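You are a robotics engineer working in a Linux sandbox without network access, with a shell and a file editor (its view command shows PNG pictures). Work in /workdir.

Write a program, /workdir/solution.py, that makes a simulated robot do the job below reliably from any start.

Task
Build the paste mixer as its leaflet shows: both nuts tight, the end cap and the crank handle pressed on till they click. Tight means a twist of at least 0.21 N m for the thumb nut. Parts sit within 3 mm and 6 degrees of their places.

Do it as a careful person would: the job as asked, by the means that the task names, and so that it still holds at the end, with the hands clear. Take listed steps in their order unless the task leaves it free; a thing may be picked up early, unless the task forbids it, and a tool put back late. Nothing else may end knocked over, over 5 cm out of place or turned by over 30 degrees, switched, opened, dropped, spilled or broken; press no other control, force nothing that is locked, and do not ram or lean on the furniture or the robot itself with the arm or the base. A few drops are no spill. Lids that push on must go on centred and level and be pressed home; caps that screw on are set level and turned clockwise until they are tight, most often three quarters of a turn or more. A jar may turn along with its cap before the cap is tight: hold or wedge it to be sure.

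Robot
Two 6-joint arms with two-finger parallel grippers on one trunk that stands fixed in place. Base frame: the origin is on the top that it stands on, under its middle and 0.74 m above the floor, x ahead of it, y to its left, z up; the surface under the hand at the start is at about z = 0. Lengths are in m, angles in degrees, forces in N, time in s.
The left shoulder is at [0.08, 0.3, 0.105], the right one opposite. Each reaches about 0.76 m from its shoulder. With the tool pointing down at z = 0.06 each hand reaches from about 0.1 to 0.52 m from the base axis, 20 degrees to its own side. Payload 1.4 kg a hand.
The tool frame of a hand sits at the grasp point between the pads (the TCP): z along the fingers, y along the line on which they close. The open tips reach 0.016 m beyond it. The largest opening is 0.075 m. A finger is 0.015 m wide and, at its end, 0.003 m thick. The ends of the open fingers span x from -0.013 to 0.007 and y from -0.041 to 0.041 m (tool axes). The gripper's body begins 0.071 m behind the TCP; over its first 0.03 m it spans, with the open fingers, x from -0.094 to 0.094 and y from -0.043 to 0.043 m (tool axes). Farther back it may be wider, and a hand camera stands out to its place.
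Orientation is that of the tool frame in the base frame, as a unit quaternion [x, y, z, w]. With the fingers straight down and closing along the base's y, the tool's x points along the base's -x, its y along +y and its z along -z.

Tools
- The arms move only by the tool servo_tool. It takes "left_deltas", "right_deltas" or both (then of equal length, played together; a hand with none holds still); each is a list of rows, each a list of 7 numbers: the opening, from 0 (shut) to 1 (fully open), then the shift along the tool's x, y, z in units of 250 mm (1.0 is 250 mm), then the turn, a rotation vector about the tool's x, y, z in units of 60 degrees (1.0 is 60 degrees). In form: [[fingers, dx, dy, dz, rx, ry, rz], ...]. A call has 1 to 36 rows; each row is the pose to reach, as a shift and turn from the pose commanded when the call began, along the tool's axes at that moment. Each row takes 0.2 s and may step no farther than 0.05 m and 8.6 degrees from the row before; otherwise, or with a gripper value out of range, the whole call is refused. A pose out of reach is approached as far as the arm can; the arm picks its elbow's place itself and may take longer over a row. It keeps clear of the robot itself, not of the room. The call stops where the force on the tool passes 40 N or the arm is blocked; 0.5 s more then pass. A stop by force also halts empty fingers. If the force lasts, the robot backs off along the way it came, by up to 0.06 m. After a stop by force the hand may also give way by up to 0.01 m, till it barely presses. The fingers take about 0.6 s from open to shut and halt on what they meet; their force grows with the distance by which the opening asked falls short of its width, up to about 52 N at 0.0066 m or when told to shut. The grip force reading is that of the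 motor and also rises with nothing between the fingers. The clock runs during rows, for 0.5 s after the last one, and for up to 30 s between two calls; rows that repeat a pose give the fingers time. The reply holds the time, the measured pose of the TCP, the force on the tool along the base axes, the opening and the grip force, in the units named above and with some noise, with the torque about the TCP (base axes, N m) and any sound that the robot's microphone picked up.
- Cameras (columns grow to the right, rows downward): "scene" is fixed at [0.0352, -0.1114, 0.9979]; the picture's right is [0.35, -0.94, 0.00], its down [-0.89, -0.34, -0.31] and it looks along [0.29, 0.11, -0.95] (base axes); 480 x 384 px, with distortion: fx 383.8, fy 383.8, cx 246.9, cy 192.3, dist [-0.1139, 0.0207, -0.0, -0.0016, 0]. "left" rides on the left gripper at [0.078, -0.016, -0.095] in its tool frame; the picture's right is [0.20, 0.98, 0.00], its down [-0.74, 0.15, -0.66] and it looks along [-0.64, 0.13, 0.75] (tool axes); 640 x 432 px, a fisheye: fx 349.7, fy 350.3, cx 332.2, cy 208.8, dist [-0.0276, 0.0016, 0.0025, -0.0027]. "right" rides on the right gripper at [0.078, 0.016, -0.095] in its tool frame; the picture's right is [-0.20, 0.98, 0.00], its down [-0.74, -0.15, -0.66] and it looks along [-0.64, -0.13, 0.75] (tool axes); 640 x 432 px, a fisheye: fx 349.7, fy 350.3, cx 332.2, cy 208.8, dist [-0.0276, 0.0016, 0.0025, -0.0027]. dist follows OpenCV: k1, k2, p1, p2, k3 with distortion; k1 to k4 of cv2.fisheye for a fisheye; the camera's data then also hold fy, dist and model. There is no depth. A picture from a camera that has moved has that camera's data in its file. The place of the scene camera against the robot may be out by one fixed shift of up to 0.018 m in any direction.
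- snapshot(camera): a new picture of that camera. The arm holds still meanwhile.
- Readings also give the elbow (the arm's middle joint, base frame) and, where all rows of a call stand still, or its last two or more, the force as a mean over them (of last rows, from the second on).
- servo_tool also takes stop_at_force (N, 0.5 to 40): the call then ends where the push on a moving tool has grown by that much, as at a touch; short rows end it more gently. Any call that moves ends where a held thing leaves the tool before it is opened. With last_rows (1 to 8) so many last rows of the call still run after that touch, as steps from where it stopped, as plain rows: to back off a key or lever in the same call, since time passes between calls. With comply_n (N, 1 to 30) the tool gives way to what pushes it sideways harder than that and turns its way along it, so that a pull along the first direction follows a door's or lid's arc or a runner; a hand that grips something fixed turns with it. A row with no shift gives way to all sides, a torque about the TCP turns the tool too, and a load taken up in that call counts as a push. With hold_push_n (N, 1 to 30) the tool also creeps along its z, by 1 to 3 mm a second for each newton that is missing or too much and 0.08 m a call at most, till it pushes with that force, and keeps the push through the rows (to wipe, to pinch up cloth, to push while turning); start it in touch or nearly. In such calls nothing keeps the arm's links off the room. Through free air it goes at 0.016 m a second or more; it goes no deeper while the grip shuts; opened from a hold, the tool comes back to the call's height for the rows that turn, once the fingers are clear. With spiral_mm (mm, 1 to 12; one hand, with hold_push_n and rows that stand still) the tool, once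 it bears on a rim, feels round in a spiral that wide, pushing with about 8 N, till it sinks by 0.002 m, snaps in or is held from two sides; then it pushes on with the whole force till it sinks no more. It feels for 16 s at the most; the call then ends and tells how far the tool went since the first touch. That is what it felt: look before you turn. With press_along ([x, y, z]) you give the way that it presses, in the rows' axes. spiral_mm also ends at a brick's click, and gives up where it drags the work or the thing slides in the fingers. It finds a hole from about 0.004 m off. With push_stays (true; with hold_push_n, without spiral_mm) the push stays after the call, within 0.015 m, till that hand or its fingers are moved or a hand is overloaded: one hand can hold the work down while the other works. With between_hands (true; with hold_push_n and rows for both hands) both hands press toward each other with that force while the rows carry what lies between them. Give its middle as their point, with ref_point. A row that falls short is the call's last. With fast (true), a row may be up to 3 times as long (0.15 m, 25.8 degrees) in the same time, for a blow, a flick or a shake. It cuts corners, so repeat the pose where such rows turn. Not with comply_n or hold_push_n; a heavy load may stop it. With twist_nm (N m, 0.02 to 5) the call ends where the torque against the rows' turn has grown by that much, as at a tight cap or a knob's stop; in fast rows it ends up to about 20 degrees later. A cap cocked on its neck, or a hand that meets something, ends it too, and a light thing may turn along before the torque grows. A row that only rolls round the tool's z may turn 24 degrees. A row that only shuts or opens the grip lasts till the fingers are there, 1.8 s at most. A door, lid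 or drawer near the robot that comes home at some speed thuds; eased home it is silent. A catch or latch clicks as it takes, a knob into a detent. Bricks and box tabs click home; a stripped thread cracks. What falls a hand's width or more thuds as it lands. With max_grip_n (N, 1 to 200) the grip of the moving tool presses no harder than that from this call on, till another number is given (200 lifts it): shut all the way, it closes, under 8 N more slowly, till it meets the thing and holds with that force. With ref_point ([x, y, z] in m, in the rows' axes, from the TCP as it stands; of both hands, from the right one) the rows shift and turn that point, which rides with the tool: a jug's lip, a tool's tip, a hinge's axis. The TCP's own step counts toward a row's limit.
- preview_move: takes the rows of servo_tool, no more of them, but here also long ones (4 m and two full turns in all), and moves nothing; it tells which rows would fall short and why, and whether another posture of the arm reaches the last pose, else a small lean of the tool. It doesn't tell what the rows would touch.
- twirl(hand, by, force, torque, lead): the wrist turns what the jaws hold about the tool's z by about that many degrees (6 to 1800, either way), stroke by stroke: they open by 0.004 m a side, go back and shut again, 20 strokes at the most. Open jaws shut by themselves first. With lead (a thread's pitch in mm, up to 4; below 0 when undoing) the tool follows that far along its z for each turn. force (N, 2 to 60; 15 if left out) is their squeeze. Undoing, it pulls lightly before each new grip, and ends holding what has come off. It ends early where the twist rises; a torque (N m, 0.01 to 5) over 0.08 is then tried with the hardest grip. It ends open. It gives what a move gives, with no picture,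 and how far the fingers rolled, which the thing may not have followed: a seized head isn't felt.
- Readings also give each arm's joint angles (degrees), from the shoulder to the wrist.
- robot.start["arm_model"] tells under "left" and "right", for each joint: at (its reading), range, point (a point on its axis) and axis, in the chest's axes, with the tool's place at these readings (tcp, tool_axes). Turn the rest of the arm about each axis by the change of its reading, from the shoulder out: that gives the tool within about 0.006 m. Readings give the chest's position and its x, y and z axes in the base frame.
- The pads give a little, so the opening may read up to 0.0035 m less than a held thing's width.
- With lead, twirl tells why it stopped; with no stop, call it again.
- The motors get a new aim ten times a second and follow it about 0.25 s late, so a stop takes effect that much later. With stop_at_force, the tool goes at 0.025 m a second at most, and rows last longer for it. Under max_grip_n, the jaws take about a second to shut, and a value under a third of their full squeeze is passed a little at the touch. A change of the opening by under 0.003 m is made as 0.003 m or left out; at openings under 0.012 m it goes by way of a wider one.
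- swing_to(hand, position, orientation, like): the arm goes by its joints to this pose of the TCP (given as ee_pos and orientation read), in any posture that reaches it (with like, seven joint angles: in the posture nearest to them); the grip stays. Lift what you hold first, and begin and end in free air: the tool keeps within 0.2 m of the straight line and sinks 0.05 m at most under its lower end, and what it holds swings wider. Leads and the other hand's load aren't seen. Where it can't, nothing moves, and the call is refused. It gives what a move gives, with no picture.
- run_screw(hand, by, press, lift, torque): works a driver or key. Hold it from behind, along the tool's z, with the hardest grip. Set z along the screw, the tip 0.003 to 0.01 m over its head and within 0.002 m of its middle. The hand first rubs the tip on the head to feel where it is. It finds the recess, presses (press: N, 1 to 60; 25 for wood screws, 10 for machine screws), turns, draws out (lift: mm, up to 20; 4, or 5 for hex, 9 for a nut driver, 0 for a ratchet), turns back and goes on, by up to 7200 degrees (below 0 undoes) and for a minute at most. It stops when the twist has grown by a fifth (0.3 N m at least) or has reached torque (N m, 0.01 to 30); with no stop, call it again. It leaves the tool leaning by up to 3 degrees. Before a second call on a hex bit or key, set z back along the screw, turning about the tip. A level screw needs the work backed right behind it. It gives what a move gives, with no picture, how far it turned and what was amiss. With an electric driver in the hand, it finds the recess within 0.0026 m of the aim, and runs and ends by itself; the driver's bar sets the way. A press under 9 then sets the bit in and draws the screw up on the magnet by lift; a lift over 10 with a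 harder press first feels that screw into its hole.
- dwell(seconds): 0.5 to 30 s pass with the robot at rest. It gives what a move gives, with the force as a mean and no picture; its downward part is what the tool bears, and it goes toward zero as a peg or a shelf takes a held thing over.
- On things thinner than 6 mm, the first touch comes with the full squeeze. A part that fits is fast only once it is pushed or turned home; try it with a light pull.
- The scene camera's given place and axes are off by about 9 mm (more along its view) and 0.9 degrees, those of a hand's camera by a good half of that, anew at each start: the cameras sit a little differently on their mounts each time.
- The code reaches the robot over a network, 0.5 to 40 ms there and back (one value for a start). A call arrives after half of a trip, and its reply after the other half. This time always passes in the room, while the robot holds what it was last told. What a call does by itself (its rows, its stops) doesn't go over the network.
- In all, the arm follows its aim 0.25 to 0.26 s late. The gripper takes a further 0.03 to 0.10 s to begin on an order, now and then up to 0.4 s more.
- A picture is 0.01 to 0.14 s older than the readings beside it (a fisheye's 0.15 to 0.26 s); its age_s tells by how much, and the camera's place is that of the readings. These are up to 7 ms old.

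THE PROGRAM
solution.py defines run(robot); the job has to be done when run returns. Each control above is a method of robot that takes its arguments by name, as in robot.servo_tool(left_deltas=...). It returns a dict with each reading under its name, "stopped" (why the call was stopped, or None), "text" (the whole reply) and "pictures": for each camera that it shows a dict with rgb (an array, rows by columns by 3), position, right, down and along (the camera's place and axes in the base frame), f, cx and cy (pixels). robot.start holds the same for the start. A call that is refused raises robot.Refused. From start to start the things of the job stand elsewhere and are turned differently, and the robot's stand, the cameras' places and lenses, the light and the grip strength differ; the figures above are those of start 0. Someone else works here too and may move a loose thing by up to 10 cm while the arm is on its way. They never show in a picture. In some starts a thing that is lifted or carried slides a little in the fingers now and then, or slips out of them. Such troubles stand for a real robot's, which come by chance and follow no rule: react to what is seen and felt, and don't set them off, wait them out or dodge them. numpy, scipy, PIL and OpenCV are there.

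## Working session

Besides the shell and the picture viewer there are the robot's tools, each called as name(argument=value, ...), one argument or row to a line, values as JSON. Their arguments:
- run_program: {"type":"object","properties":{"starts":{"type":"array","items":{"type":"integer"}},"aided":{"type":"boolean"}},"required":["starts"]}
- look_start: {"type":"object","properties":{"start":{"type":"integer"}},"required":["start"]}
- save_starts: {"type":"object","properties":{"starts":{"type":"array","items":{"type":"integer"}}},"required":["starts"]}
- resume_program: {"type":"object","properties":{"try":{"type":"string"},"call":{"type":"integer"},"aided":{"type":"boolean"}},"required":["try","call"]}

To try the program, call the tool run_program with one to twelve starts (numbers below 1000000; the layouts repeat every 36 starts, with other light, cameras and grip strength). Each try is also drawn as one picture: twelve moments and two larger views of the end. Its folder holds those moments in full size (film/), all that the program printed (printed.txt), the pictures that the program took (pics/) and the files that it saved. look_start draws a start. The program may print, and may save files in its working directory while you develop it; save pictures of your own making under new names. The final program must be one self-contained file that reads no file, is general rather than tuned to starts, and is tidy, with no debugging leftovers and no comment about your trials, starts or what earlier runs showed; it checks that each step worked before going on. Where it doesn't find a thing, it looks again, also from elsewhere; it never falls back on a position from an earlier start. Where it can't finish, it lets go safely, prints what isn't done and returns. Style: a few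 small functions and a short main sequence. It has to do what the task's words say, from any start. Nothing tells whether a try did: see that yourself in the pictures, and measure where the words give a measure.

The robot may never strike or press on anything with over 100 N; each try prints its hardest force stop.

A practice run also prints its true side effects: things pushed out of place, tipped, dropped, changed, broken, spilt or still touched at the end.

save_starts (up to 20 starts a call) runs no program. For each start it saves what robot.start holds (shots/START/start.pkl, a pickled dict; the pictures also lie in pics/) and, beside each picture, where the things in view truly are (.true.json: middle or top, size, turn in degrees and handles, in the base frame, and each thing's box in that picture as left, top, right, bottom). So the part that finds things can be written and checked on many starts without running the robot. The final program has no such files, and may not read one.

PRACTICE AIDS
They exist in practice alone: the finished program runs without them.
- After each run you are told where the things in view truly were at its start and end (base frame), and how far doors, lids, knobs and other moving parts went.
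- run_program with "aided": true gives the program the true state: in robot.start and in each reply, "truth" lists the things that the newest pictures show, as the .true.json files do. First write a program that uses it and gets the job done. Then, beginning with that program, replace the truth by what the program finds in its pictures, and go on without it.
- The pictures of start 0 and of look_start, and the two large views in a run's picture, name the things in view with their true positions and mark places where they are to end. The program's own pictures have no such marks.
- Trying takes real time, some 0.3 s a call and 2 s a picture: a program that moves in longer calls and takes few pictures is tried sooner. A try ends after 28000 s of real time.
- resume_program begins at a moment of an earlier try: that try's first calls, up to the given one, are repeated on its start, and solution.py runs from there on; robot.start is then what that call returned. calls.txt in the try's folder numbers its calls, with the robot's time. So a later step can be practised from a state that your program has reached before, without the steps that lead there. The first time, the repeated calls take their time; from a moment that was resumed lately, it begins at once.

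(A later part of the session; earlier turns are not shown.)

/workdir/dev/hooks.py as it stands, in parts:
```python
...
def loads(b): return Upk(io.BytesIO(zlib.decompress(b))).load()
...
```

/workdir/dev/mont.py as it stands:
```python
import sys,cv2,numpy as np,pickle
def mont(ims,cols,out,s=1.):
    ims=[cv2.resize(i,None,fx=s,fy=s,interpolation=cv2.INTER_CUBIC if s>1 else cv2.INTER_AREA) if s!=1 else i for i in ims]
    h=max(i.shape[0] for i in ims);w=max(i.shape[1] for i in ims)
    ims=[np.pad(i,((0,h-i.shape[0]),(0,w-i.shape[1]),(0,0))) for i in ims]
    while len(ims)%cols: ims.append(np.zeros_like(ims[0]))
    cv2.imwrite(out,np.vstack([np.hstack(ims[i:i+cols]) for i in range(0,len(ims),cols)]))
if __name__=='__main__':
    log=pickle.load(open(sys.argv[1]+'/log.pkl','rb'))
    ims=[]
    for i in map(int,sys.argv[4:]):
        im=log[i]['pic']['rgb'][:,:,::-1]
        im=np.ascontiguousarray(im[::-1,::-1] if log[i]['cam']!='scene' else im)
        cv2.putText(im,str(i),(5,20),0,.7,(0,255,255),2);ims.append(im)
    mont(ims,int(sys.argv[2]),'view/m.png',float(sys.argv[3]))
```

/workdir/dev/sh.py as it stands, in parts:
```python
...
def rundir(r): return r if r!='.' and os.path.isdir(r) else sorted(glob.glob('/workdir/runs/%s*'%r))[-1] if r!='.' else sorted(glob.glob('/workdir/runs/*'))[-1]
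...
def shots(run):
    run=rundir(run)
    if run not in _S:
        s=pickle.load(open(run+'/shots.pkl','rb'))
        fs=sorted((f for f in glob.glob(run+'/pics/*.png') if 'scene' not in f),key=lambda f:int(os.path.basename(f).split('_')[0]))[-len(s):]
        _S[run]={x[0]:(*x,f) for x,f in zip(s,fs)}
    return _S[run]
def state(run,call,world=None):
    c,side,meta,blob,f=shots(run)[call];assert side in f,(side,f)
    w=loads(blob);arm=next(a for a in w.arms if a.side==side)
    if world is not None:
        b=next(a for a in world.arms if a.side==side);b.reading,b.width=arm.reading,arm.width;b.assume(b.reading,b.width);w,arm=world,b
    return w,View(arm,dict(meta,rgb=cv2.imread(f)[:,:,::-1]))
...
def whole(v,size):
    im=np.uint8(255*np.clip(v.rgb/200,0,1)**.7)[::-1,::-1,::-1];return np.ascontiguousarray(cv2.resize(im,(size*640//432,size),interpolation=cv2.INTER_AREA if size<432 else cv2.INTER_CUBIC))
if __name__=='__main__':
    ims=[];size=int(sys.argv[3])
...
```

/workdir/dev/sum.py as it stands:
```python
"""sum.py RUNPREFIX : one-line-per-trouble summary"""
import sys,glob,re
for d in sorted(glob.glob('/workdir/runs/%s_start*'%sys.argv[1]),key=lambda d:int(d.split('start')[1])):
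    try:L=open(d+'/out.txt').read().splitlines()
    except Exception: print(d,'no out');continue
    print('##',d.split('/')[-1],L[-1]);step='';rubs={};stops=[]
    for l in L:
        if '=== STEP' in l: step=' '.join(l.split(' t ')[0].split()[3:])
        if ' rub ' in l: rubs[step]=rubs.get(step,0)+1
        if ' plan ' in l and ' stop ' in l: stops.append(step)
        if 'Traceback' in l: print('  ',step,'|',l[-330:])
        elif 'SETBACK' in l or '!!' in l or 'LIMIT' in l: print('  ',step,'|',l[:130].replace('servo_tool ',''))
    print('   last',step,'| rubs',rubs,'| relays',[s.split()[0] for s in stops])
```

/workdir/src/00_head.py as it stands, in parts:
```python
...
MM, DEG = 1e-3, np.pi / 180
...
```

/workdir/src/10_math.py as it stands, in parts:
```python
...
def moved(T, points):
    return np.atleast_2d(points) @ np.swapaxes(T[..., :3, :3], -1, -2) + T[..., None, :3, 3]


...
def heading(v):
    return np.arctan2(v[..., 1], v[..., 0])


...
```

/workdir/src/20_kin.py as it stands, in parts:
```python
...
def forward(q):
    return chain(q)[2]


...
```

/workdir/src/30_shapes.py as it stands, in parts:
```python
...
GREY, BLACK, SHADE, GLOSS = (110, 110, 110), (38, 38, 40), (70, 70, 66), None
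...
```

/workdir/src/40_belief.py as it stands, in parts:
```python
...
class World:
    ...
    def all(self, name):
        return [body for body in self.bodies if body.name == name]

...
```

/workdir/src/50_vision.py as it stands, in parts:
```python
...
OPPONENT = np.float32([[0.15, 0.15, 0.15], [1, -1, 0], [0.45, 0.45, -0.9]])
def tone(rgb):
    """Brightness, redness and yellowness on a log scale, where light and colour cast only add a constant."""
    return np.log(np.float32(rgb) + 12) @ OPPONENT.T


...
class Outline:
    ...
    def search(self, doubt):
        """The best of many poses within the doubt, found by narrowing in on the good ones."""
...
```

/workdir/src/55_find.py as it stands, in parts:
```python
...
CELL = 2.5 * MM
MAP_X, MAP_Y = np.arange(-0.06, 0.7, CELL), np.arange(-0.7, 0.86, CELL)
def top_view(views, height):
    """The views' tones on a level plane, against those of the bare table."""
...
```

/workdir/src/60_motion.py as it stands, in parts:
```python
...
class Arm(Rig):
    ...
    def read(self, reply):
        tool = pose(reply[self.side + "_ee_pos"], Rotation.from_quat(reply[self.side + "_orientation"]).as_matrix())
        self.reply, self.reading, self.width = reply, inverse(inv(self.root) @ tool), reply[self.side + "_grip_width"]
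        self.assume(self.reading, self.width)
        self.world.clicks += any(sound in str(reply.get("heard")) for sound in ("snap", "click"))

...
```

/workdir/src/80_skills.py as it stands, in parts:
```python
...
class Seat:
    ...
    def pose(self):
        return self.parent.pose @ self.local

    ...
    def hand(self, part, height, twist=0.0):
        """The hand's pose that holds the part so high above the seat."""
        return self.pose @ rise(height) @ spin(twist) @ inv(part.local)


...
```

run_program(
  starts=[0,1,2,3,4,5,6,7,8,9,10,11],
  aided=true,
)

```text
start 0: the program ran to its end; ended at 1247 s after 1022 calls; force stops 0; side effects: none; picture: runs/023_start0/film.png
truly, at the start (base frame, m): mixer base middle [0.335, 0.132, 0.066], turned -88.0 degrees; mixer bowl middle [0.278, 0.436, 0.024], turned 8.0 degrees; gear deck middle [0.406, 0.403, 0.025], turned -86.0 degrees; gear cover middle [0.487, 0.408, 0.015], turned -86.0 degrees; long sleeve middle [0.297, -0.124, 0.028], turned 178.0 degrees; short sleeve middle [0.183, 0.185, 0.015], turned 25.0 degrees; beater middle [0.38, -0.106, 0.013], turned -2.0 degrees; small gear middle [0.498, 0.086, 0.01], turned -151.0 degrees; long sleeve middle [0.438, 0.03, 0.028], turned 55.0 degrees; short sleeve middle [0.218, 0.043, 0.015], turned 65.0 degrees; beater middle [0.529, -0.167, 0.013], turned 48.0 degrees; small gear middle [0.166, -0.127, 0.01], turned -129.0 degrees; bush middle [0.295, -0.245, 0.004], turned -142.0 degrees; drive gear middle [0.201, -0.025, 0.035], turned -39.0 degrees; crank arm middle [0.16, -0.247, 0.015], turned -177.0 degrees; thumb nut middle [0.505, 0.193, 0.007], turned -31.0 degrees
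truly, at the end (base frame, m): mixer base middle [0.335, 0.132, 0.066], turned -87.0 degrees; mixer bowl middle [0.337, 0.129, 0.04], turned -111.0 degrees; gear deck middle [0.335, 0.132, 0.085], turned -87.0 degrees; gear cover middle [0.335, 0.132, 0.11], turned -87.0 degrees; long sleeve middle [0.34, 0.028, 0.044], turned -150.0 degrees; short sleeve middle [0.331, 0.236, 0.093], turned -169.0 degrees; beater middle [0.336, 0.114, 0.064], turned 137.0 degrees; small gear middle [0.335, 0.114, 0.095], turned -133.0 degrees; long sleeve middle [0.33, 0.236, 0.044], turned 42.0 degrees; short sleeve middle [0.34, 0.028, 0.093], turned 38.0 degrees; beater middle [0.335, 0.151, 0.064], turned 122.0 degrees; small gear middle [0.335, 0.152, 0.095], turned -148.0 degrees; drive gear middle [0.338, 0.07, 0.121], turned 7.0 degrees; crank arm middle [0.342, 0.048, 0.148], turned -84.0 degrees; thumb nut middle [0.339, 0.028, 0.12], turned -65.0 degrees; thumb nut middle [0.33, 0.236, 0.12], turned -120.0 degrees
short sleeve: the short sleeve does not go down
cap: the cap is not in the fingers

start 1: the program ran to its end; ended at 2125 s after 1638 calls; force stops 0; side effects: mx crank is still touched; picture: runs/023_start1/film.png
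truly, at the start (base frame, m): mixer base middle [0.408, -0.035, 0.066], turned -94.0 degrees; mixer bowl middle [0.15, 0.13, 0.024], turned 169.0 degrees; gear deck middle [0.349, 0.304, 0.013], turned 92.0 degrees; gear cover middle [0.49, 0.273, 0.015], turned -87.0 degrees; long sleeve middle [0.33, 0.16, 0.028], turned -4.0 degrees; short sleeve middle [0.35, -0.227, 0.015], turned -129.0 degrees; beater middle [0.344, -0.362, 0.013], turned -13.0 degrees; small gear middle [0.114, -0.105, 0.01], turned -144.0 degrees; long sleeve middle [0.146, -0.018, 0.028], turned 58.0 degrees; short sleeve middle [0.132, 0.031, 0.015], turned 174.0 degrees; beater middle [0.233, -0.097, 0.013], turned 53.0 degrees; small gear middle [0.195, -0.335, 0.01], turned -32.0 degrees; bush middle [0.238, -0.135, 0.004], turned -49.0 degrees; drive gear middle [0.609, -0.253, 0.035], turned -23.0 degrees; crank arm middle [0.29, -0.492, 0.015], turned 36.0 degrees; thumb nut middle [0.239, -0.234, 0.007], turned 72.0 degrees
truly, at the end (base frame, m): mixer base middle [0.408, -0.035, 0.066], turned -94.0 degrees; mixer bowl middle [0.41, -0.032, 0.04], turned 138.0 degrees; gear deck middle [0.408, -0.035, 0.085], turned 86.0 degrees; gear cover middle [0.408, -0.035, 0.11], turned -95.0 degrees; long sleeve middle [0.416, 0.069, 0.044], turned 7.0 degrees; short sleeve middle [0.4, -0.138, 0.093], turned -58.0 degrees; beater middle [0.409, -0.016, 0.064], turned 115.0 degrees; small gear middle [0.409, -0.016, 0.095], turned -153.0 degrees; long sleeve middle [0.4, -0.138, 0.044], turned 37.0 degrees; short sleeve middle [0.416, 0.069, 0.093], turned -115.0 degrees; beater middle [0.407, -0.053, 0.064], turned -22.0 degrees; small gear middle [0.407, -0.053, 0.095], turned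 -14.0 degrees; bush middle [0.376, -0.102, 0.083], turned -24.0 degrees; drive gear middle [0.403, -0.095, 0.119], turned -62.0 degrees; crank arm middle [0.404, -0.118, 0.158], turned -90.0 degrees; thumb nut middle [0.4, -0.138, 0.12], turned 107.0 degrees
deck: stopped in row 6 (left hand): the held thing left the tool; the commanded pose is now the measured one
beater: stopped in row 15 (left hand): the arm was blocked; the commanded pose is now the measured one
beater: the beater is not in the fingers
small gear: the small gear does not go down
small gear: the small gear is not in the fingers
small gear: the small gear does not go down

start 2: the simulator could not run this start; take another

start 3: the program ran to its end; ended at 1271 s after 1069 calls; force stops 0; side effects: none; picture: runs/023_start3/film.png
truly, at the start (base frame, m): mixer base middle [0.355, -0.02, 0.066], turned -90.0 degrees; mixer bowl middle [0.215, 0.219, 0.024], turned 142.0 degrees; gear deck middle [0.376, 0.323, 0.025], turned 90.0 degrees; gear cover middle [0.477, 0.25, 0.015], turned -90.0 degrees; long sleeve middle [0.546, 0.292, 0.028], turned 55.0 degrees; short sleeve middle [0.37, -0.215, 0.015], turned 132.0 degrees; beater middle [0.499, 0.077, 0.013], turned -163.0 degrees; small gear middle [0.482, 0.009, 0.01], turned -174.0 degrees; long sleeve middle [0.341, 0.153, 0.028], turned -86.0 degrees; short sleeve middle [0.225, -0.071, 0.015], turned 43.0 degrees; beater middle [0.156, -0.063, 0.013], turned -120.0 degrees; small gear middle [0.446, -0.382, 0.01], turned -111.0 degrees; bush middle [0.414, -0.316, 0.004], turned 102.0 degrees; drive gear middle [0.194, -0.251, 0.035], turned -89.0 degrees; crank arm middle [0.49, -0.135, 0.015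], turned 15.0 degrees; thumb nut middle [0.197, 0.061, 0.007], turned -19.0 degrees
truly, at the end (base frame, m): mixer base middle [0.355, -0.02, 0.066], turned -90.0 degrees; mixer bowl middle [0.355, -0.024, 0.04], turned 153.0 degrees; gear deck middle [0.355, -0.02, 0.085], turned -90.0 degrees; gear cover middle [0.355, -0.02, 0.11], turned -90.0 degrees; long sleeve middle [0.355, -0.124, 0.044], turned -5.0 degrees; short sleeve middle [0.354, -0.124, 0.093], turned -168.0 degrees; beater middle [0.355, -0.002, 0.064], turned 118.0 degrees; small gear middle [0.356, -0.038, 0.095], turned -146.0 degrees; long sleeve middle [0.355, 0.084, 0.044], turned -86.0 degrees; short sleeve middle [0.355, 0.084, 0.093], turned 73.0 degrees; beater middle [0.356, -0.038, 0.064], turned 30.0 degrees; small gear middle [0.355, -0.002, 0.095], turned -69.0 degrees; bush middle [0.355, -0.081, 0.082], turned 116.0 degrees; drive gear middle [0.355, -0.082, 0.121], turned 8.0 degrees; crank arm middle [0.36, -0.104, 0.148], turned -82.0 degrees; thumb nut middle [0.355, 0.084, 0.12], turned -38.0 degrees
beater: the beater was not where it had been seen

start 4: the program crashed; ended at 38 s after 41 calls; force stops 0; side effects: none; picture: runs/023_start4/film.png
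truly, at the start (base frame, m): mixer base middle [0.341, -0.104, 0.066], turned -81.0 degrees; mixer bowl middle [0.158, 0.164, 0.024], turned -122.0 degrees; gear deck middle [0.383, 0.21, 0.025], turned -78.0 degrees; gear cover middle [0.463, 0.227, 0.015], turned -78.0 degrees; long sleeve middle [0.096, -0.047, 0.028], turned 106.0 degrees; beater middle [0.472, 0.019, 0.013], turned 32.0 degrees; small gear middle [0.255, -0.418, 0.01], turned 133.0 degrees; long sleeve middle [0.164, 0.036, 0.028], turned 55.0 degrees; short sleeve middle [0.38, -0.332, 0.015], turned 103.0 degrees; beater middle [0.493, -0.453, 0.013], turned -144.0 degrees; bush middle [0.503, -0.14, 0.004], turned -8.0 degrees; drive gear middle [0.293, -0.321, 0.035], turned 10.0 degrees; crank arm middle [0.215, -0.176, 0.015], turned 114.0 degrees; thumb nut middle [0.214, -0.333, 0.007], turned -33.0 degrees; thumb nut middle [0.476, -0.192, 0.007], turned 107.0 degrees; crank handle middle [0.5, -0.066, 0.011], turned -150.0 degrees
truly, at the end (base frame, m): mixer base middle [0.341, -0.104, 0.066], turned -81.0 degrees; mixer bowl middle [0.158, 0.164, 0.024], turned -122.0 degrees; gear deck middle [0.383, 0.21, 0.025], turned -78.0 degrees; gear cover middle [0.463, 0.227, 0.015], turned -78.0 degrees; long sleeve middle [0.096, -0.047, 0.028], turned 106.0 degrees; short sleeve middle [0.207, -0.048, 0.015], turned -108.0 degrees; beater middle [0.472, 0.019, 0.013], turned 32.0 degrees; small gear middle [0.255, -0.418, 0.01], turned 133.0 degrees; long sleeve middle [0.164, 0.036, 0.028], turned 55.0 degrees; short sleeve middle [0.38, -0.332, 0.015], turned 103.0 degrees; beater middle [0.493, -0.453, 0.013], turned -144.0 degrees; small gear middle [0.149, -0.096, 0.01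], turned 175.0 degrees; bush middle [0.503, -0.14, 0.004], turned -8.0 degrees; drive gear middle [0.293, -0.321, 0.035], turned 10.0 degrees; crank arm middle [0.215, -0.176, 0.015], turned 114.0 degrees; thumb nut middle [0.214, -0.333, 0.007], turned -33.0 degrees
Traceback (most recent call last):
  File "solution.py", line 1674, in run
    try: _run(D.robot)
         ~~~~^^^^^^^^^
  File "solution.py", line 1598, in run
    if first < 0: survey(world)
                  ~~~~~~^^^^^^^
  File "solution.py", line 1190, in survey
    world.views = views = [view for arm in world.arms for view in sweep(arm)]
                                                                  ~~~~~^^^^^
  File "solution.py", line 1147, in sweep
    arm.travel(goal)
    ~~~~~~~~~~^^^^^^
  File "solution.py", line 926, in travel
    raise Setback(stopped)
<run_path>.Setback: stopped in row 4 (left hand): the arm was blocked; the commanded pose is now the measured one

start 5: the program crashed; ended at 37 s after 41 calls; force stops 0; side effects: none; picture: runs/023_start5/film.png
truly, at the start (base frame, m): mixer base middle [0.355, -0.07, 0.066], turned -90.0 degrees; mixer bowl middle [0.158, 0.135, 0.024], turned 8.0 degrees; gear deck middle [0.396, 0.192, 0.025], turned -94.0 degrees; gear cover middle [0.477, 0.187, 0.015], turned -94.0 degrees; long sleeve middle [0.261, 0.127, 0.028], turned -134.0 degrees; short sleeve middle [0.345, -0.308, 0.015], turned -58.0 degrees; beater middle [0.59, -0.409, 0.013], turned 111.0 degrees; small gear middle [0.252, -0.254, 0.01], turned 169.0 degrees; long sleeve middle [0.22, -0.135, 0.028], turned -21.0 degrees; short sleeve middle [0.48, -0.008, 0.015], turned -121.0 degrees; beater middle [0.134, -0.437, 0.013], turned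 81.0 degrees; small gear middle [0.205, -0.338, 0.01], turned -157.0 degrees; bush middle [0.249, -0.094, 0.004], turned 148.0 degrees; drive gear middle [0.408, -0.417, 0.035], turned -11.0 degrees; crank arm middle [0.074, -0.165, 0.015], turned -5.0 degrees; thumb nut middle [0.464, -0.187, 0.007], turned 19.0 degrees
truly, at the end (base frame, m): mixer base middle [0.355, -0.07, 0.066], turned -90.0 degrees; mixer bowl middle [0.158, 0.135, 0.024], turned 8.0 degrees; gear deck middle [0.396, 0.192, 0.025], turned -94.0 degrees; gear cover middle [0.477, 0.187, 0.015], turned -94.0 degrees; long sleeve middle [0.261, 0.127, 0.028], turned -134.0 degrees; short sleeve middle [0.345, -0.308, 0.015], turned -58.0 degrees; beater middle [0.59, -0.409, 0.013], turned 111.0 degrees; small gear middle [0.252, -0.254, 0.01], turned 169.0 degrees; long sleeve middle [0.22, -0.135, 0.028], turned -21.0 degrees; short sleeve middle [0.48, -0.008, 0.015], turned -121.0 degrees; beater middle [0.134, -0.437, 0.013], turned 81.0 degrees; small gear middle [0.205, -0.338, 0.01], turned -157.0 degrees; bush middle [0.249, -0.094, 0.004], turned 148.0 degrees; drive gear middle [0.408, -0.417, 0.035], turned -11.0 degrees; crank arm middle [0.074, -0.165, 0.015], turned -5.0 degrees; thumb nut middle [0.464, -0.187, 0.007], turned 19.0 degrees
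Traceback (most recent call last):
  File "solution.py", line 1674, in run
    try: _run(D.robot)
         ~~~~^^^^^^^^^
  File "solution.py", line 1598, in run
    if first < 0: survey(world)
                  ~~~~~~^^^^^^^
  File "solution.py", line 1190, in survey
    world.views = views = [view for arm in world.arms for view in sweep(arm)]
                                                                  ~~~~~^^^^^
  File "solution.py", line 1147, in sweep
    arm.travel(goal)
    ~~~~~~~~~~^^^^^^
  File "solution.py", line 926, in travel
    raise Setback(stopped)
<run_path>.Setback: stopped in row 4 (left hand): the arm was blocked; the commanded pose is now the measured one

start 6: the program ran to its end; ended at 1161 s after 978 calls; force stops 0; side effects: none; picture: runs/023_start6/film.png
truly, at the start (base frame, m): mixer base middle [0.355, 0.13, 0.066], turned -90.0 degrees; mixer bowl middle [0.276, 0.35, 0.024], turned -89.0 degrees; gear deck middle [0.395, 0.398, 0.025], turned -98.0 degrees; gear cover middle [0.476, 0.386, 0.015], turned -98.0 degrees; long sleeve middle [0.461, 0.114, 0.028], turned 16.0 degrees; short sleeve middle [0.194, 0.049, 0.015], turned -13.0 degrees; beater middle [0.473, -0.256, 0.013], turned 156.0 degrees; small gear middle [0.189, -0.179, 0.01], turned 163.0 degrees; long sleeve middle [0.515, 0.176, 0.028], turned -55.0 degrees; short sleeve middle [0.223, 0.115, 0.015], turned -122.0 degrees; beater middle [0.433, -0.036, 0.013], turned -38.0 degrees; small gear middle [0.261, -0.039, 0.01], turned 42.0 degrees; drive gear middle [0.469, 0.057, 0.035], turned 174.0 degrees; crank arm middle [0.366, -0.058, 0.015], turned -71.0 degrees; thumb nut middle [0.162, 0.28, 0.007], turned 138.0 degrees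; thumb nut middle [0.316, -0.13, 0.007], turned -89.0 degrees
truly, at the end (base frame, m): mixer base middle [0.355, 0.13, 0.066], turned -90.0 degrees; mixer bowl middle [0.358, 0.132, 0.04], turned -111.0 degrees; gear deck middle [0.355, 0.13, 0.085], turned -90.0 degrees; gear cover middle [0.476, 0.386, 0.015], turned -98.0 degrees; short sleeve middle [0.194, 0.049, 0.015], turned -13.0 degrees; beater middle [0.355, 0.111, 0.064], turned 135.0 degrees; small gear middle [0.189, -0.179, 0.01], turned 163.0 degrees; long sleeve middle [0.355, 0.026, 0.044], turned -115.0 degrees; short sleeve middle [0.223, 0.115, 0.015], turned -122.0 degrees; beater middle [0.355, 0.148, 0.064], turned 90.0 degrees; small gear middle [0.355, 0.112, 0.096], turned 44.0 degrees; drive gear middle [0.355, 0.069, 0.121], turned 158.0 degrees; crank arm middle [0.366, -0.058, 0.015], turned -71.0 degrees; thumb nut middle [0.162, 0.28, 0.007], turned 138.0 degrees; thumb nut middle [0.316, -0.13, 0.007], turned -89.0 degrees; crank handle middle [0.186, 0.181, 0.011], turned -26.0 degrees
small gear: the small gear is nowhere to be seen
small gear: the small gear is nowhere to be seen
small gear: the small gear is nowhere to be seen
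small gear: the small gear is nowhere to be seen
small gear: the small gear is nowhere to be seen
Not done: the small gear and all that follows it.

start 7: the program ran to its end; ended at 2223 s after 1761 calls; force stops 0; side effects: mx nut0 is still touched; picture: runs/023_start7/film.png
truly, at the start (base frame, m): mixer base middle [0.346, -0.016, 0.066], turned -92.0 degrees; mixer bowl middle [0.227, 0.202, 0.024], turned 170.0 degrees; gear deck middle [0.399, 0.319, 0.024], turned 97.0 degrees; gear cover middle [0.476, 0.268, 0.015], turned -90.0 degrees; long sleeve middle [0.236, 0.09, 0.028], turned 42.0 degrees; short sleeve middle [0.153, -0.152, 0.015], turned 147.0 degrees; beater middle [0.338, -0.186, 0.013], turned 77.0 degrees; small gear middle [0.141, -0.235, 0.01], turned -164.0 degrees; long sleeve middle [0.246, -0.019, 0.028], turned -147.0 degrees; short sleeve middle [0.416, 0.148, 0.015], turned 178.0 degrees; beater middle [0.278, -0.237, 0.013], turned -109.0 degrees; small gear middle [0.477, 0.021, 0.01], turned 132.0 degrees; bush middle [0.21, 0.034, 0.004], turned 146.0 degrees; drive gear middle [0.429, -0.486, 0.035], turned -113.0 degrees; crank arm middle [0.346, -0.308, 0.015], turned 54.0 degrees; thumb nut middle [0.21, -0.084, 0.007], turned 111.0 degrees
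truly, at the end (base frame, m): mixer base middle [0.346, -0.016, 0.066], turned -92.0 degrees; mixer bowl middle [0.347, -0.017, 0.04], turned 168.0 degrees; gear deck middle [0.346, -0.015, 0.085], turned -92.0 degrees; gear cover middle [0.346, -0.015, 0.11], turned -92.0 degrees; long sleeve middle [0.349, 0.088, 0.044], turned 25.0 degrees; short sleeve middle [0.343, -0.12, 0.093], turned -65.0 degrees; beater middle [0.347, 0.003, 0.064], turned 118.0 degrees; small gear middle [0.345, -0.033, 0.095], turned -130.0 degrees; long sleeve middle [0.343, -0.12, 0.044], turned -148.0 degrees; short sleeve middle [0.349, 0.088, 0.093], turned 162.0 degrees; beater middle [0.345, -0.033, 0.064], turned -128.0 degrees; small gear middle [0.346, 0.003, 0.095], turned 118.0 degrees; drive gear middle [0.345, -0.076, 0.12], turned -92.0 degrees; crank arm middle [0.346, -0.308, 0.015], turned 54.0 degrees; thumb nut middle [0.343, -0.12, 0.127], turned 35.0 degrees; thumb nut middle [0.349, 0.088, 0.12], turned 73.0 degrees
beater: the beater was not where it had been seen
beater: the beater is nowhere to be seen
beater: the beater was not where it had been seen
small gear: the small gear does not go down
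small gear: the small gear does not go down
small gear: the small gear does not go down
short sleeve: the short sleeve was not where it had been seen
nut: the nut is not in the fingers

start 8: the program ran to its end; ended at 421 s after 418 calls; force stops 0; side effects: none; picture: runs/023_start8/film.png
truly, at the start (base frame, m): mixer base middle [0.355, 0.03, 0.066], turned -90.0 degrees; mixer bowl middle [0.224, 0.305, 0.024], turned 85.0 degrees; gear deck middle [0.39, 0.315, 0.025], turned -93.0 degrees; gear cover middle [0.471, 0.31, 0.015], turned -93.0 degrees; long sleeve middle [0.46, 0.154, 0.028], turned -96.0 degrees; short sleeve middle [0.218, 0.095, 0.015], turned -10.0 degrees; beater middle [0.372, -0.212, 0.013], turned 158.0 degrees; small gear middle [0.329, -0.364, 0.01], turned 64.0 degrees; long sleeve middle [0.232, -0.036, 0.028], turned 10.0 degrees; short sleeve middle [0.362, -0.298, 0.015], turned 57.0 degrees; beater middle [0.117, -0.129, 0.013], turned 93.0 degrees; small gear middle [0.561, -0.223, 0.01], turned 59.0 degrees; bush middle [0.223, 0.199, 0.004], turned -11.0 degrees; drive gear middle [0.214, -0.406, 0.035], turned -122.0 degrees; crank arm middle [0.166, -0.053, 0.015], turned 8.0 degrees; thumb nut middle [0.496, -0.005, 0.007], turned -20.0 degrees
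truly, at the end (base frame, m): mixer base middle [0.355, 0.03, 0.066], turned -90.0 degrees; mixer bowl middle [0.355, 0.028, 0.04], turned -56.0 degrees; gear deck middle [0.355, 0.031, 0.085], turned -90.0 degrees; gear cover middle [0.471, 0.31, 0.015], turned -93.0 degrees; long sleeve middle [0.355, 0.134, 0.044], turned -110.0 degrees; short sleeve middle [0.218, 0.095, 0.015], turned -10.0 degrees; beater middle [0.355, 0.049, 0.064], turned 120.0 degrees; small gear middle [0.329, -0.364, 0.01], turned 64.0 degrees; long sleeve middle [0.355, -0.074, 0.044], turned 10.0 degrees; short sleeve middle [0.362, -0.298, 0.015], turned 57.0 degrees; beater middle [0.355, 0.013, 0.064], turned 135.0 degrees; small gear middle [0.561, -0.223, 0.01], turned 59.0 degrees; bush middle [0.355, -0.03, 0.082], turned -40.0 degrees; drive gear middle [0.355, -0.031, 0.121], turned 0.0 degrees; crank arm middle [0.166, -0.053, 0.015], turned 8.0 degrees; thumb nut middle [0.496, -0.005, 0.007], turned -20.0 degrees
bowl: the bowl was not where it had been seen
small gear: no grip reaches the small gear
small gear: no grip reaches the small gear
small gear: no grip reaches the small gear
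small gear: no grip reaches the small gear
small gear: no grip reaches the small gear
Not done: the small gear and all that follows it.

start 9: the program ran to its end; ended at 1042 s after 864 calls; force stops 0; side effects: none; picture: runs/023_start9/film.png
truly, at the start (base frame, m): mixer base middle [0.353, 0.135, 0.066], turned -89.0 degrees; mixer bowl middle [0.246, 0.358, 0.024], turned 14.0 degrees; gear deck middle [0.395, 0.437, 0.025], turned -85.0 degrees; gear cover middle [0.477, 0.444, 0.015], turned -85.0 degrees; long sleeve middle [0.162, 0.05, 0.028], turned 100.0 degrees; short sleeve middle [0.507, 0.029, 0.015], turned 170.0 degrees; beater middle [0.227, 0.107, 0.013], turned -4.0 degrees; small gear middle [0.198, -0.045, 0.01], turned 69.0 degrees; long sleeve middle [0.101, 0.073, 0.028], turned -173.0 degrees; short sleeve middle [0.49, 0.217, 0.015], turned -72.0 degrees; beater middle [0.492, -0.255, 0.013], turned 117.0 degrees; small gear middle [0.229, 0.234, 0.01], turned -179.0 degrees; bush middle [0.324, -0.164, 0.004], turned -96.0 degrees; drive gear middle [0.336, -0.078, 0.035], turned 47.0 degrees; crank arm middle [0.26, -0.133, 0.015], turned -74.0 degrees; thumb nut middle [0.119, 0.177, 0.007], turned -101.0 degrees
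truly, at the end (base frame, m): mixer base middle [0.353, 0.135, 0.066], turned -89.0 degrees; mixer bowl middle [0.354, 0.133, 0.04], turned -123.0 degrees; gear deck middle [0.353, 0.135, 0.085], turned -89.0 degrees; gear cover middle [0.353, 0.135, 0.11], turned -89.0 degrees; long sleeve middle [0.352, 0.239, 0.044], turned 117.0 degrees; short sleeve middle [0.355, 0.031, 0.093], turned 142.0 degrees; beater middle [0.353, 0.154, 0.064], turned 61.0 degrees; small gear middle [0.354, 0.154, 0.095], turned 61.0 degrees; long sleeve middle [0.355, 0.031, 0.044], turned 159.0 degrees; short sleeve middle [0.352, 0.239, 0.093], turned -101.0 degrees; beater middle [0.354, 0.117, 0.064], turned 136.0 degrees; small gear middle [0.354, 0.117, 0.095], turned 46.0 degrees; drive gear middle [0.355, 0.074, 0.121], turned 91.0 degrees; crank arm middle [0.354, 0.052, 0.148], turned -89.0 degrees; thumb nut middle [0.351, 0.239, 0.12], turned -151.0 degrees; thumb nut middle [0.355, 0.031, 0.12], turned 137.0 degrees
handle: the handle has not clicked

start 10: the program crashed; ended at 38 s after 41 calls; force stops 0; side effects: none; picture: runs/023_start10/film.png
truly, at the start (base frame, m): mixer base middle [0.348, -0.193, 0.066], turned 89.0 degrees; mixer bowl middle [0.162, 0.143, 0.024], turned -72.0 degrees; gear deck middle [0.418, 0.215, 0.025], turned -90.0 degrees; gear cover middle [0.5, 0.214, 0.015], turned -90.0 degrees; long sleeve middle [0.483, -0.172, 0.028], turned -163.0 degrees; short sleeve middle [0.228, -0.201, 0.015], turned -37.0 degrees; beater middle [0.375, -0.421, 0.013], turned 113.0 degrees; small gear middle [0.307, -0.506, 0.01], turned -88.0 degrees; long sleeve middle [0.326, 0.11, 0.028], turned -31.0 degrees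; beater middle [0.214, -0.441, 0.013], turned -117.0 degrees; small gear middle [0.302, -0.431, 0.01], turned 175.0 degrees; bush middle [0.346, 0.069, 0.004], turned -81.0 degrees; drive gear middle [0.082, -0.062, 0.035], turned -103.0 degrees; crank arm middle [0.547, -0.383, 0.015], turned 147.0 degrees; thumb nut middle [0.357, -0.002, 0.007], turned 66.0 degrees; thumb nut middle [0.239, -0.094, 0.007], turned 165.0 degrees
truly, at the end (base frame, m): mixer base middle [0.348, -0.193, 0.066], turned 89.0 degrees; mixer bowl middle [0.162, 0.143, 0.024], turned -72.0 degrees; gear deck middle [0.418, 0.215, 0.025], turned -90.0 degrees; gear cover middle [0.5, 0.214, 0.015], turned -90.0 degrees; long sleeve middle [0.483, -0.172, 0.028], turned -163.0 degrees; short sleeve middle [0.228, -0.201, 0.015], turned -37.0 degrees; beater middle [0.375, -0.421, 0.013], turned 113.0 degrees; small gear middle [0.307, -0.506, 0.01], turned -88.0 degrees; long sleeve middle [0.326, 0.11, 0.028], turned -31.0 degrees; short sleeve middle [0.17, 0.034, 0.015], turned -158.0 degrees; beater middle [0.214, -0.441, 0.013], turned -117.0 degrees; small gear middle [0.302, -0.431, 0.01], turned 175.0 degrees; bush middle [0.346, 0.069, 0.004], turned -81.0 degrees; drive gear middle [0.082, -0.062, 0.035], turned -103.0 degrees; crank arm middle [0.547, -0.383, 0.015], turned 147.0 degrees; thumb nut middle [0.357, -0.002, 0.007], turned 66.0 degrees
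Traceback (most recent call last):
  File "solution.py", line 1674, in run
    try: _run(D.robot)
         ~~~~^^^^^^^^^
  File "solution.py", line 1598, in run
    if first < 0: survey(world)
                  ~~~~~~^^^^^^^
  File "solution.py", line 1190, in survey
    world.views = views = [view for arm in world.arms for view in sweep(arm)]
                                                                  ~~~~~^^^^^
  File "solution.py", line 1147, in sweep
    arm.travel(goal)
    ~~~~~~~~~~^^^^^^
  File "solution.py", line 926, in travel
    raise Setback(stopped)
<run_path>.Setback: stopped in row 4 (left hand): the arm was blocked; the commanded pose is now the measured one

start 11: the simulator could not run this start; take another
```

```bash
cd /workdir && python3 dev/sum.py 023 | cut -c1-360 | head -170
```

```text
## 023_start0 [1022] END t 1247 real 3035 cpu 93
   10 short sleeve | [562] SETBACK the short sleeve does not go down
   16 cap | [906] SETBACK the cap is not in the fingers
   16 cap | [965] !! None [('heard', 'snap')]
   17 handle | [1017] !! None [('heard', 'snap')]
   last 17 handle | rubs {'5 beater': 1, '6 beater': 4, '10 short sleeve': 40, '12 cover': 3, '16 cap': 3} | relays ['5', '15']
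## 023_start1 [1638] END t 2125 real 5005 cpu 112
   3 deck | [238] !! stopped in row 6 (left hand): the held thing left the tool; the commanded pose is now the measured one
   3 deck | [238] SETBACK stopped in row 6 (left hand): the held thing left the tool; the commanded pose is now the measured one
   6 beater | [405] !! stopped in row 15 (left hand): the arm was blocked; the commanded pose is now the measured one
   6 beater | [405] SETBACK stopped in row 15 (left hand): the arm was blocked; the commanded pose is now the measured one
   6 beater | [522] SETBACK the beater is not in the fingers
   6 beater | [523] !! stopped in row 1 (right hand): the held thing left the tool; the commanded pose is now the measured one
   8 small gear | [809] SETBACK the small gear does not go down
   8 small gear | [831] SETBACK the small gear is not in the fingers
   9 small gear | [1229] SETBACK the small gear does not go down
   13 nut | [1470] !! stopped in row 7 (left hand): the held thing left the tool; the commanded pose is now the measured one
   13 nut | [1472] !! stopped in row 6 (left hand): the held thing left the tool; the commanded pose is now the measured one
   14 nut | [1568] !! stopped in row 6 (right hand): the held thing left the tool; the commanded pose is now the measured one
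   15 crank | [1638] LIMIT
   last 15 crank | rubs {'6 beater': 3, '8 small gear': 132, '9 small gear': 100, '12 cover': 6, '15 crank': 26} | relays ['3']
## 023_start2 [418] locate bush [0.0, 0.0, 0.0, 0.0, 0.0, 0.0]
   4 bush | [363] SETBACK the bush is nowhere to be seen
   4 bush | [394] SETBACK the bush was not where it had been seen
   last 4 bush | rubs {'1 long sleeve': 1} | relays []
## 023_start3 [1069] END t 1270 real 3262 cpu 96
   6 beater | [355] SETBACK the beater was not where it had been seen
   16 cap | [1016] !! None [('heard', 'snap')]
   17 handle | [1064] !! None [('heard', 'snap')]
   last 17 handle | rubs {'1 long sleeve': 3, '5 beater': 1, '8 small gear': 65, '15 crank': 20, '16 cap': 2} | relays ['6', '6', '15']
## 023_start4 [41] END t 38 real 36 cpu 1
    | [41] !! stopped in row 4 (left hand): the arm was blocked; the commanded pose is now the measured one
    | .views = views = [view for arm in world.arms for view in sweep(arm)] ~~~~~^^^^^ File "solution.py", line 1147, in sweep arm.travel(goal) ~~~~~~~~~~^^^^^^ File "solution.py", line 926, in travel raise Setback(stopped) <run_path>.Setback: stopped in row 4 (left hand): the arm was blocked; the commanded pose is now the measured one
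   last  | rubs {} | relays []
## 023_start5 [41] END t 37 real 40 cpu 1
    | [41] !! stopped in row 4 (left hand): the arm was blocked; the commanded pose is now the measured one
    | .views = views = [view for arm in world.arms for view in sweep(arm)] ~~~~~^^^^^ File "solution.py", line 1147, in sweep arm.travel(goal) ~~~~~~~~~~^^^^^^ File "solution.py", line 926, in travel raise Setback(stopped) <run_path>.Setback: stopped in row 4 (left hand): the arm was blocked; the commanded pose is now the measured one
   last  | rubs {} | relays []
## 023_start6 [978] END t 1161 real 1790 cpu 91
   9 small gear | [568] SETBACK the small gear is nowhere to be seen
   9 small gear | [670] SETBACK the small gear is nowhere to be seen
   9 small gear | [773] SETBACK the small gear is nowhere to be seen
   9 small gear | [876] SETBACK the small gear is nowhere to be seen
   9 small gear | [978] SETBACK the small gear is nowhere to be seen
   last 9 small gear | rubs {'1 long sleeve': 8, '2 bowl': 10, '5 beater': 5} | relays ['6']
## 023_start7 [1761] END t 2223 real 5002 cpu 115
   5 beater | [310] SETBACK the beater was not where it had been seen
   6 beater | [563] SETBACK the beater is nowhere to be seen
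   6 beater | [678] SETBACK the beater was not where it had been seen
   8 small gear | [936] SETBACK the small gear does not go down
   8 small gear | [1137] SETBACK the small gear does not go down
   8 small gear | [1339] SETBACK the small gear does not go down
   10 short sleeve | [1511] SETBACK the short sleeve was not where it had been seen
   13 nut | [1641] !! stopped in row 4 (right hand): the held thing left the tool; the commanded pose is now the measured one
   13 nut | [1641] SETBACK the nut is not in the fingers
   14 nut | [1761] LIMIT
   last 14 nut | rubs {'8 small gear': 353, '12 cover': 8} | relays []
## 023_start8 [418] END t 421 real 1100 cpu 93
   2 bowl | [212] SETBACK the bowl was not where it had been seen
   8 small gear | [417] SETBACK no grip reaches the small gear
   8 small gear | [417] SETBACK no grip reaches the small gear
   8 small gear | [417] SETBACK no grip reaches the small gear
   8 small gear | [417] SETBACK no grip reaches the small gear
   8 small gear | [417] SETBACK no grip reaches the small gear
   last 8 small gear | rubs {} | relays []
## 023_start9 [864] END t 1042 real 2550 cpu 93
   16 cap | [793] !! None [('heard', 'snap')]
   17 handle | [847] SETBACK the handle has not clicked
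   17 handle | [859] !! None [('heard', 'snap')]
   last 17 handle | rubs {'8 small gear': 5} | relays ['6']
## 023_start10 [41] END t 38 real 43 cpu 1
    | [41] !! stopped in row 4 (left hand): the arm was blocked; the commanded pose is now the measured one
    | .views = views = [view for arm in world.arms for view in sweep(arm)] ~~~~~^^^^^ File "solution.py", line 1147, in sweep arm.travel(goal) ~~~~~~~~~~^^^^^^ File "solution.py", line 926, in travel raise Setback(stopped) <run_path>.Setback: stopped in row 4 (left hand): the arm was blocked; the commanded pose is now the measured one
   last  | rubs {} | relays []
## 023_start11 [380] plan beater right cost 4.2 2 tilt 73
   5 beater | [309] SETBACK the beater was not where it had been seen
   5 beater | [326] SETBACK the beater was not where it had been seen
   5 beater | [343] SETBACK the beater was not where it had been seen
   last 6 beater | rubs {'0 long sleeve': 5, '5 beater': 1} | relays ['5']
```

```bash
cd /workdir; cat /sys/fs/cgroup/memory.events 2>/dev/null; ls runs/023_start4/film; python3 - <<'E'
import sys;sys.path.insert(0,'dev')
from sh import *
ims=[]
for s in (4,10):
    r='023_start%d'%s
    ks=list(shots(r))[-2:]
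    for k in ks:
        w,v=state(r,k);ims.append(whole(v,280));print(k,v.reading/DEG,v.arm.hand.pose[:3,3])
    f=sorted(glob.glob('runs/%s/film/*'%r))[-1];ims.append(cv2.resize(cv2.imread(f),(414,280)))
    p=pickle.load(open('runs/%s/plays.pkl'%r,'rb'))[-1];print(p[3]/DEG,p[4],(w.arms[0].root@forward(p[3]))[:3,3])
mont(ims,3,'view/m.png')
E
```

```text
00_0s.png
01_6s.png
02_6s.png
03_11s.png
04_16s.png
05_16s.png
06_21s.png
07_21s.png
08_29s.png
09_34s.png
10_34s.png
11_38s.png
37 [ 35.41 -25.21 100.02  84.32  25.17 -89.07] [0.29 0.33 0.27]
40 [ 64.73 -24.59  99.52  84.13  25.06 -90.16] [0.25 0.44 0.27]
[ 84.02 -24.79  99.62  84.19  24.97 -89.68] [-0.1  -0.9  -0.7   0.01  0.02 -0.03] [0.19 0.49 0.27]
37 [ 35.04 -25.17 100.31  83.9   24.77 -89.7 ] [0.29 0.33 0.27]
40 [ 65.16 -25.46 100.31  84.18  25.   -89.88] [0.24 0.44 0.27]
[ 91.61 -25.24 100.2   84.51  25.04 -89.42] [-3.3   2.1   3.5  -0.07 -0.03 -0.05] [0.16 0.5  0.27]
```

View /workdir/view/m.png

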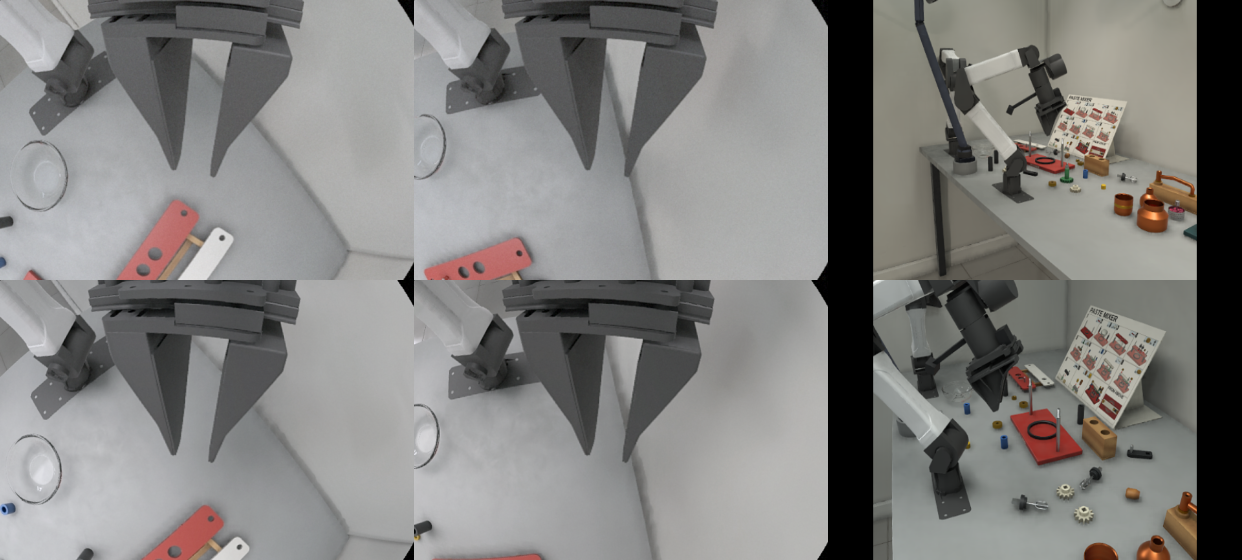

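```bash
cd /workdir && cat >> dev/sh.py <<'E'
def cp(run,k): return loads(open(rundir(run)+'/cp%02d.bin'%k,'rb').read())
def survey_views(run,w):
    import re
    end=int(re.search(r'\[(\d+)\] === STEP 0',open(rundir(run)+'/out.txt').read())[1])
    return [state(run,c,w)[1] for c in list(shots(run))[6:] if c<=end]
def plan_image(views,h=0):
    p=top_view(views,h);rgb=np.exp((p+tone(GREY))@inv(OPPONENT).T)-12
    return np.ascontiguousarray(np.uint8(255*np.clip(rgb/200,0,1)**.7)[:,:,::-1])
def topx(p): return np.int32((np.atleast_2d(p)[:,1::-1]-[MAP_Y[0],MAP_X[0]])/CELL)
E
python3 - <<'E'
s=open('/workdir/dev/sh.py').read()
a=s.index("if __name__");b=s.index("def cp(")
open('/workdir/dev/sh.py','w').write(s[:a]+s[b:]+s[a:b])
E
python3 - <<'E'
import sys;sys.path.insert(0,'dev')
import sh
from sh import *
sh.MAP_X=np.arange(-0.06,0.8,CELL)
ims=[]
for s in (0,1,3,7,11,2):
    r='023_start%d'%s;r='runs/'+r
    w=cp(r,0);vs=survey_views(r,w);im=plan_image(vs)
    L=w.all('leaflet')[0];B=w.all('base')[0]
    print(s,L.known,L.pose[:2,3],heading(L.pose[:3,0])/DEG,B.pose[:2,3],heading(B.pose[:3,0])/DEG)
    for b in w.bodies:
        if b.known and b.parent is w:
            for so in b.solids[:2]: cv2.polylines(im,[cv2.convexHull(topx(moved(b.pose,so.points)))],True,(0,255,0),1)
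    ims.append(np.ascontiguousarray(im[::-1,::-1]))
mont(ims,2,'view/m.png')
E
```

```text
0 True [0.59 0.11] -96.0 [0.34 0.13] -87.39550209011658
1 True [ 0.55 -0.  ] -88.00000000000001 [ 0.41 -0.04] -94.60392728873758
3 True [ 0.58 -0.03] -84.0 [ 0.36 -0.02] -89.886813343983
7 True [ 0.58 -0.04] -96.0 [ 0.34 -0.01] -91.16831785772912Traceback (most recent call last):
  File "<stdin>", line 8, in <module>
  File "/workdir/dev/sh.py", line 39, in survey_views
    return [state(run,c,w)[1] for c in list(shots(run))[6:] if c<=end]
                                            ~~~~~^^^^^
  File "/workdir/dev/sh.py", line 13, in shots
    s=pickle.load(open(run+'/shots.pkl','rb'))
                  ~~~~^^^^^^^^^^^^^^^^^^^^^^^
FileNotFoundError: [Errno 2] No such file or directory: 'runs/023_start11/shots.pkl'
```

View /workdir/view/m.png

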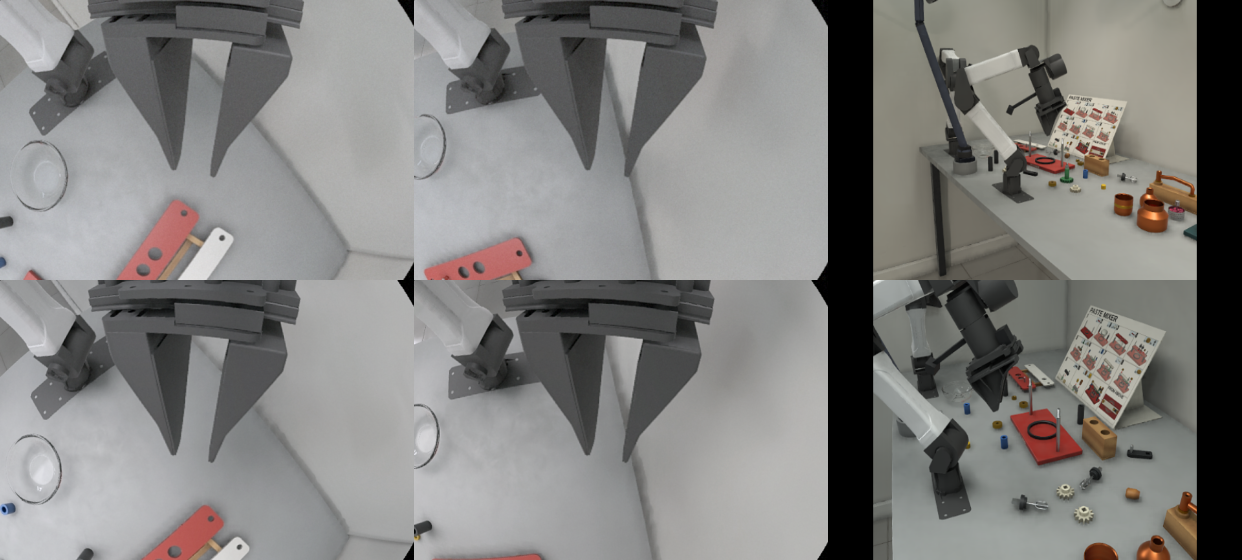

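```bash
cd /workdir && dmesg 2>/dev/null | grep -i -E "oom|killed" | tail -3; python3 - <<'E'
import sys;sys.path.insert(0,'dev')
import sh
from sh import *
sh.MAP_X=np.arange(-0.06,0.8,CELL)
ims=[]
for s in (0,1,3,7,6,8):
    r='023_start%d'%s;r='runs/'+r
    w=cp(r,0);vs=survey_views(r,w);im=plan_image(vs)
    L=w.all('leaflet')[0];B=w.all('base')[0]
    print(s,L.known,L.pose[:2,3],heading(L.pose[:3,0])/DEG,B.pose[:2,3],heading(B.pose[:3,0])/DEG,[b.name for b in w.bodies if not b.known])
    for b in w.bodies:
        if b.known and b.parent is w:
            for so in b.solids[:2]: cv2.polylines(im,[cv2.convexHull(topx(moved(b.pose,so.points)))],True,(0,255,0),1)
    ims.append(np.ascontiguousarray(im[::-1,::-1]))
mont(ims,2,'view/m.png')
E
```

```text
0 True [0.59 0.11] -96.0 [0.34 0.13] -87.39550209011658 ['beater']
1 True [ 0.55 -0.  ] -88.00000000000001 [ 0.41 -0.04] -94.60392728873758 ['beater']
3 True [ 0.58 -0.03] -84.0 [ 0.36 -0.02] -89.886813343983 []
7 True [ 0.58 -0.04] -96.0 [ 0.34 -0.01] -91.16831785772912 ['beater']
6 True [0.57 0.03] -88.00000000000001 [0.35 0.13] -89.92756366208253 ['small gear']
8 True [ 0.57 -0.01] -92.00000000000001 [0.36 0.03] -89.3808357495347 []
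```

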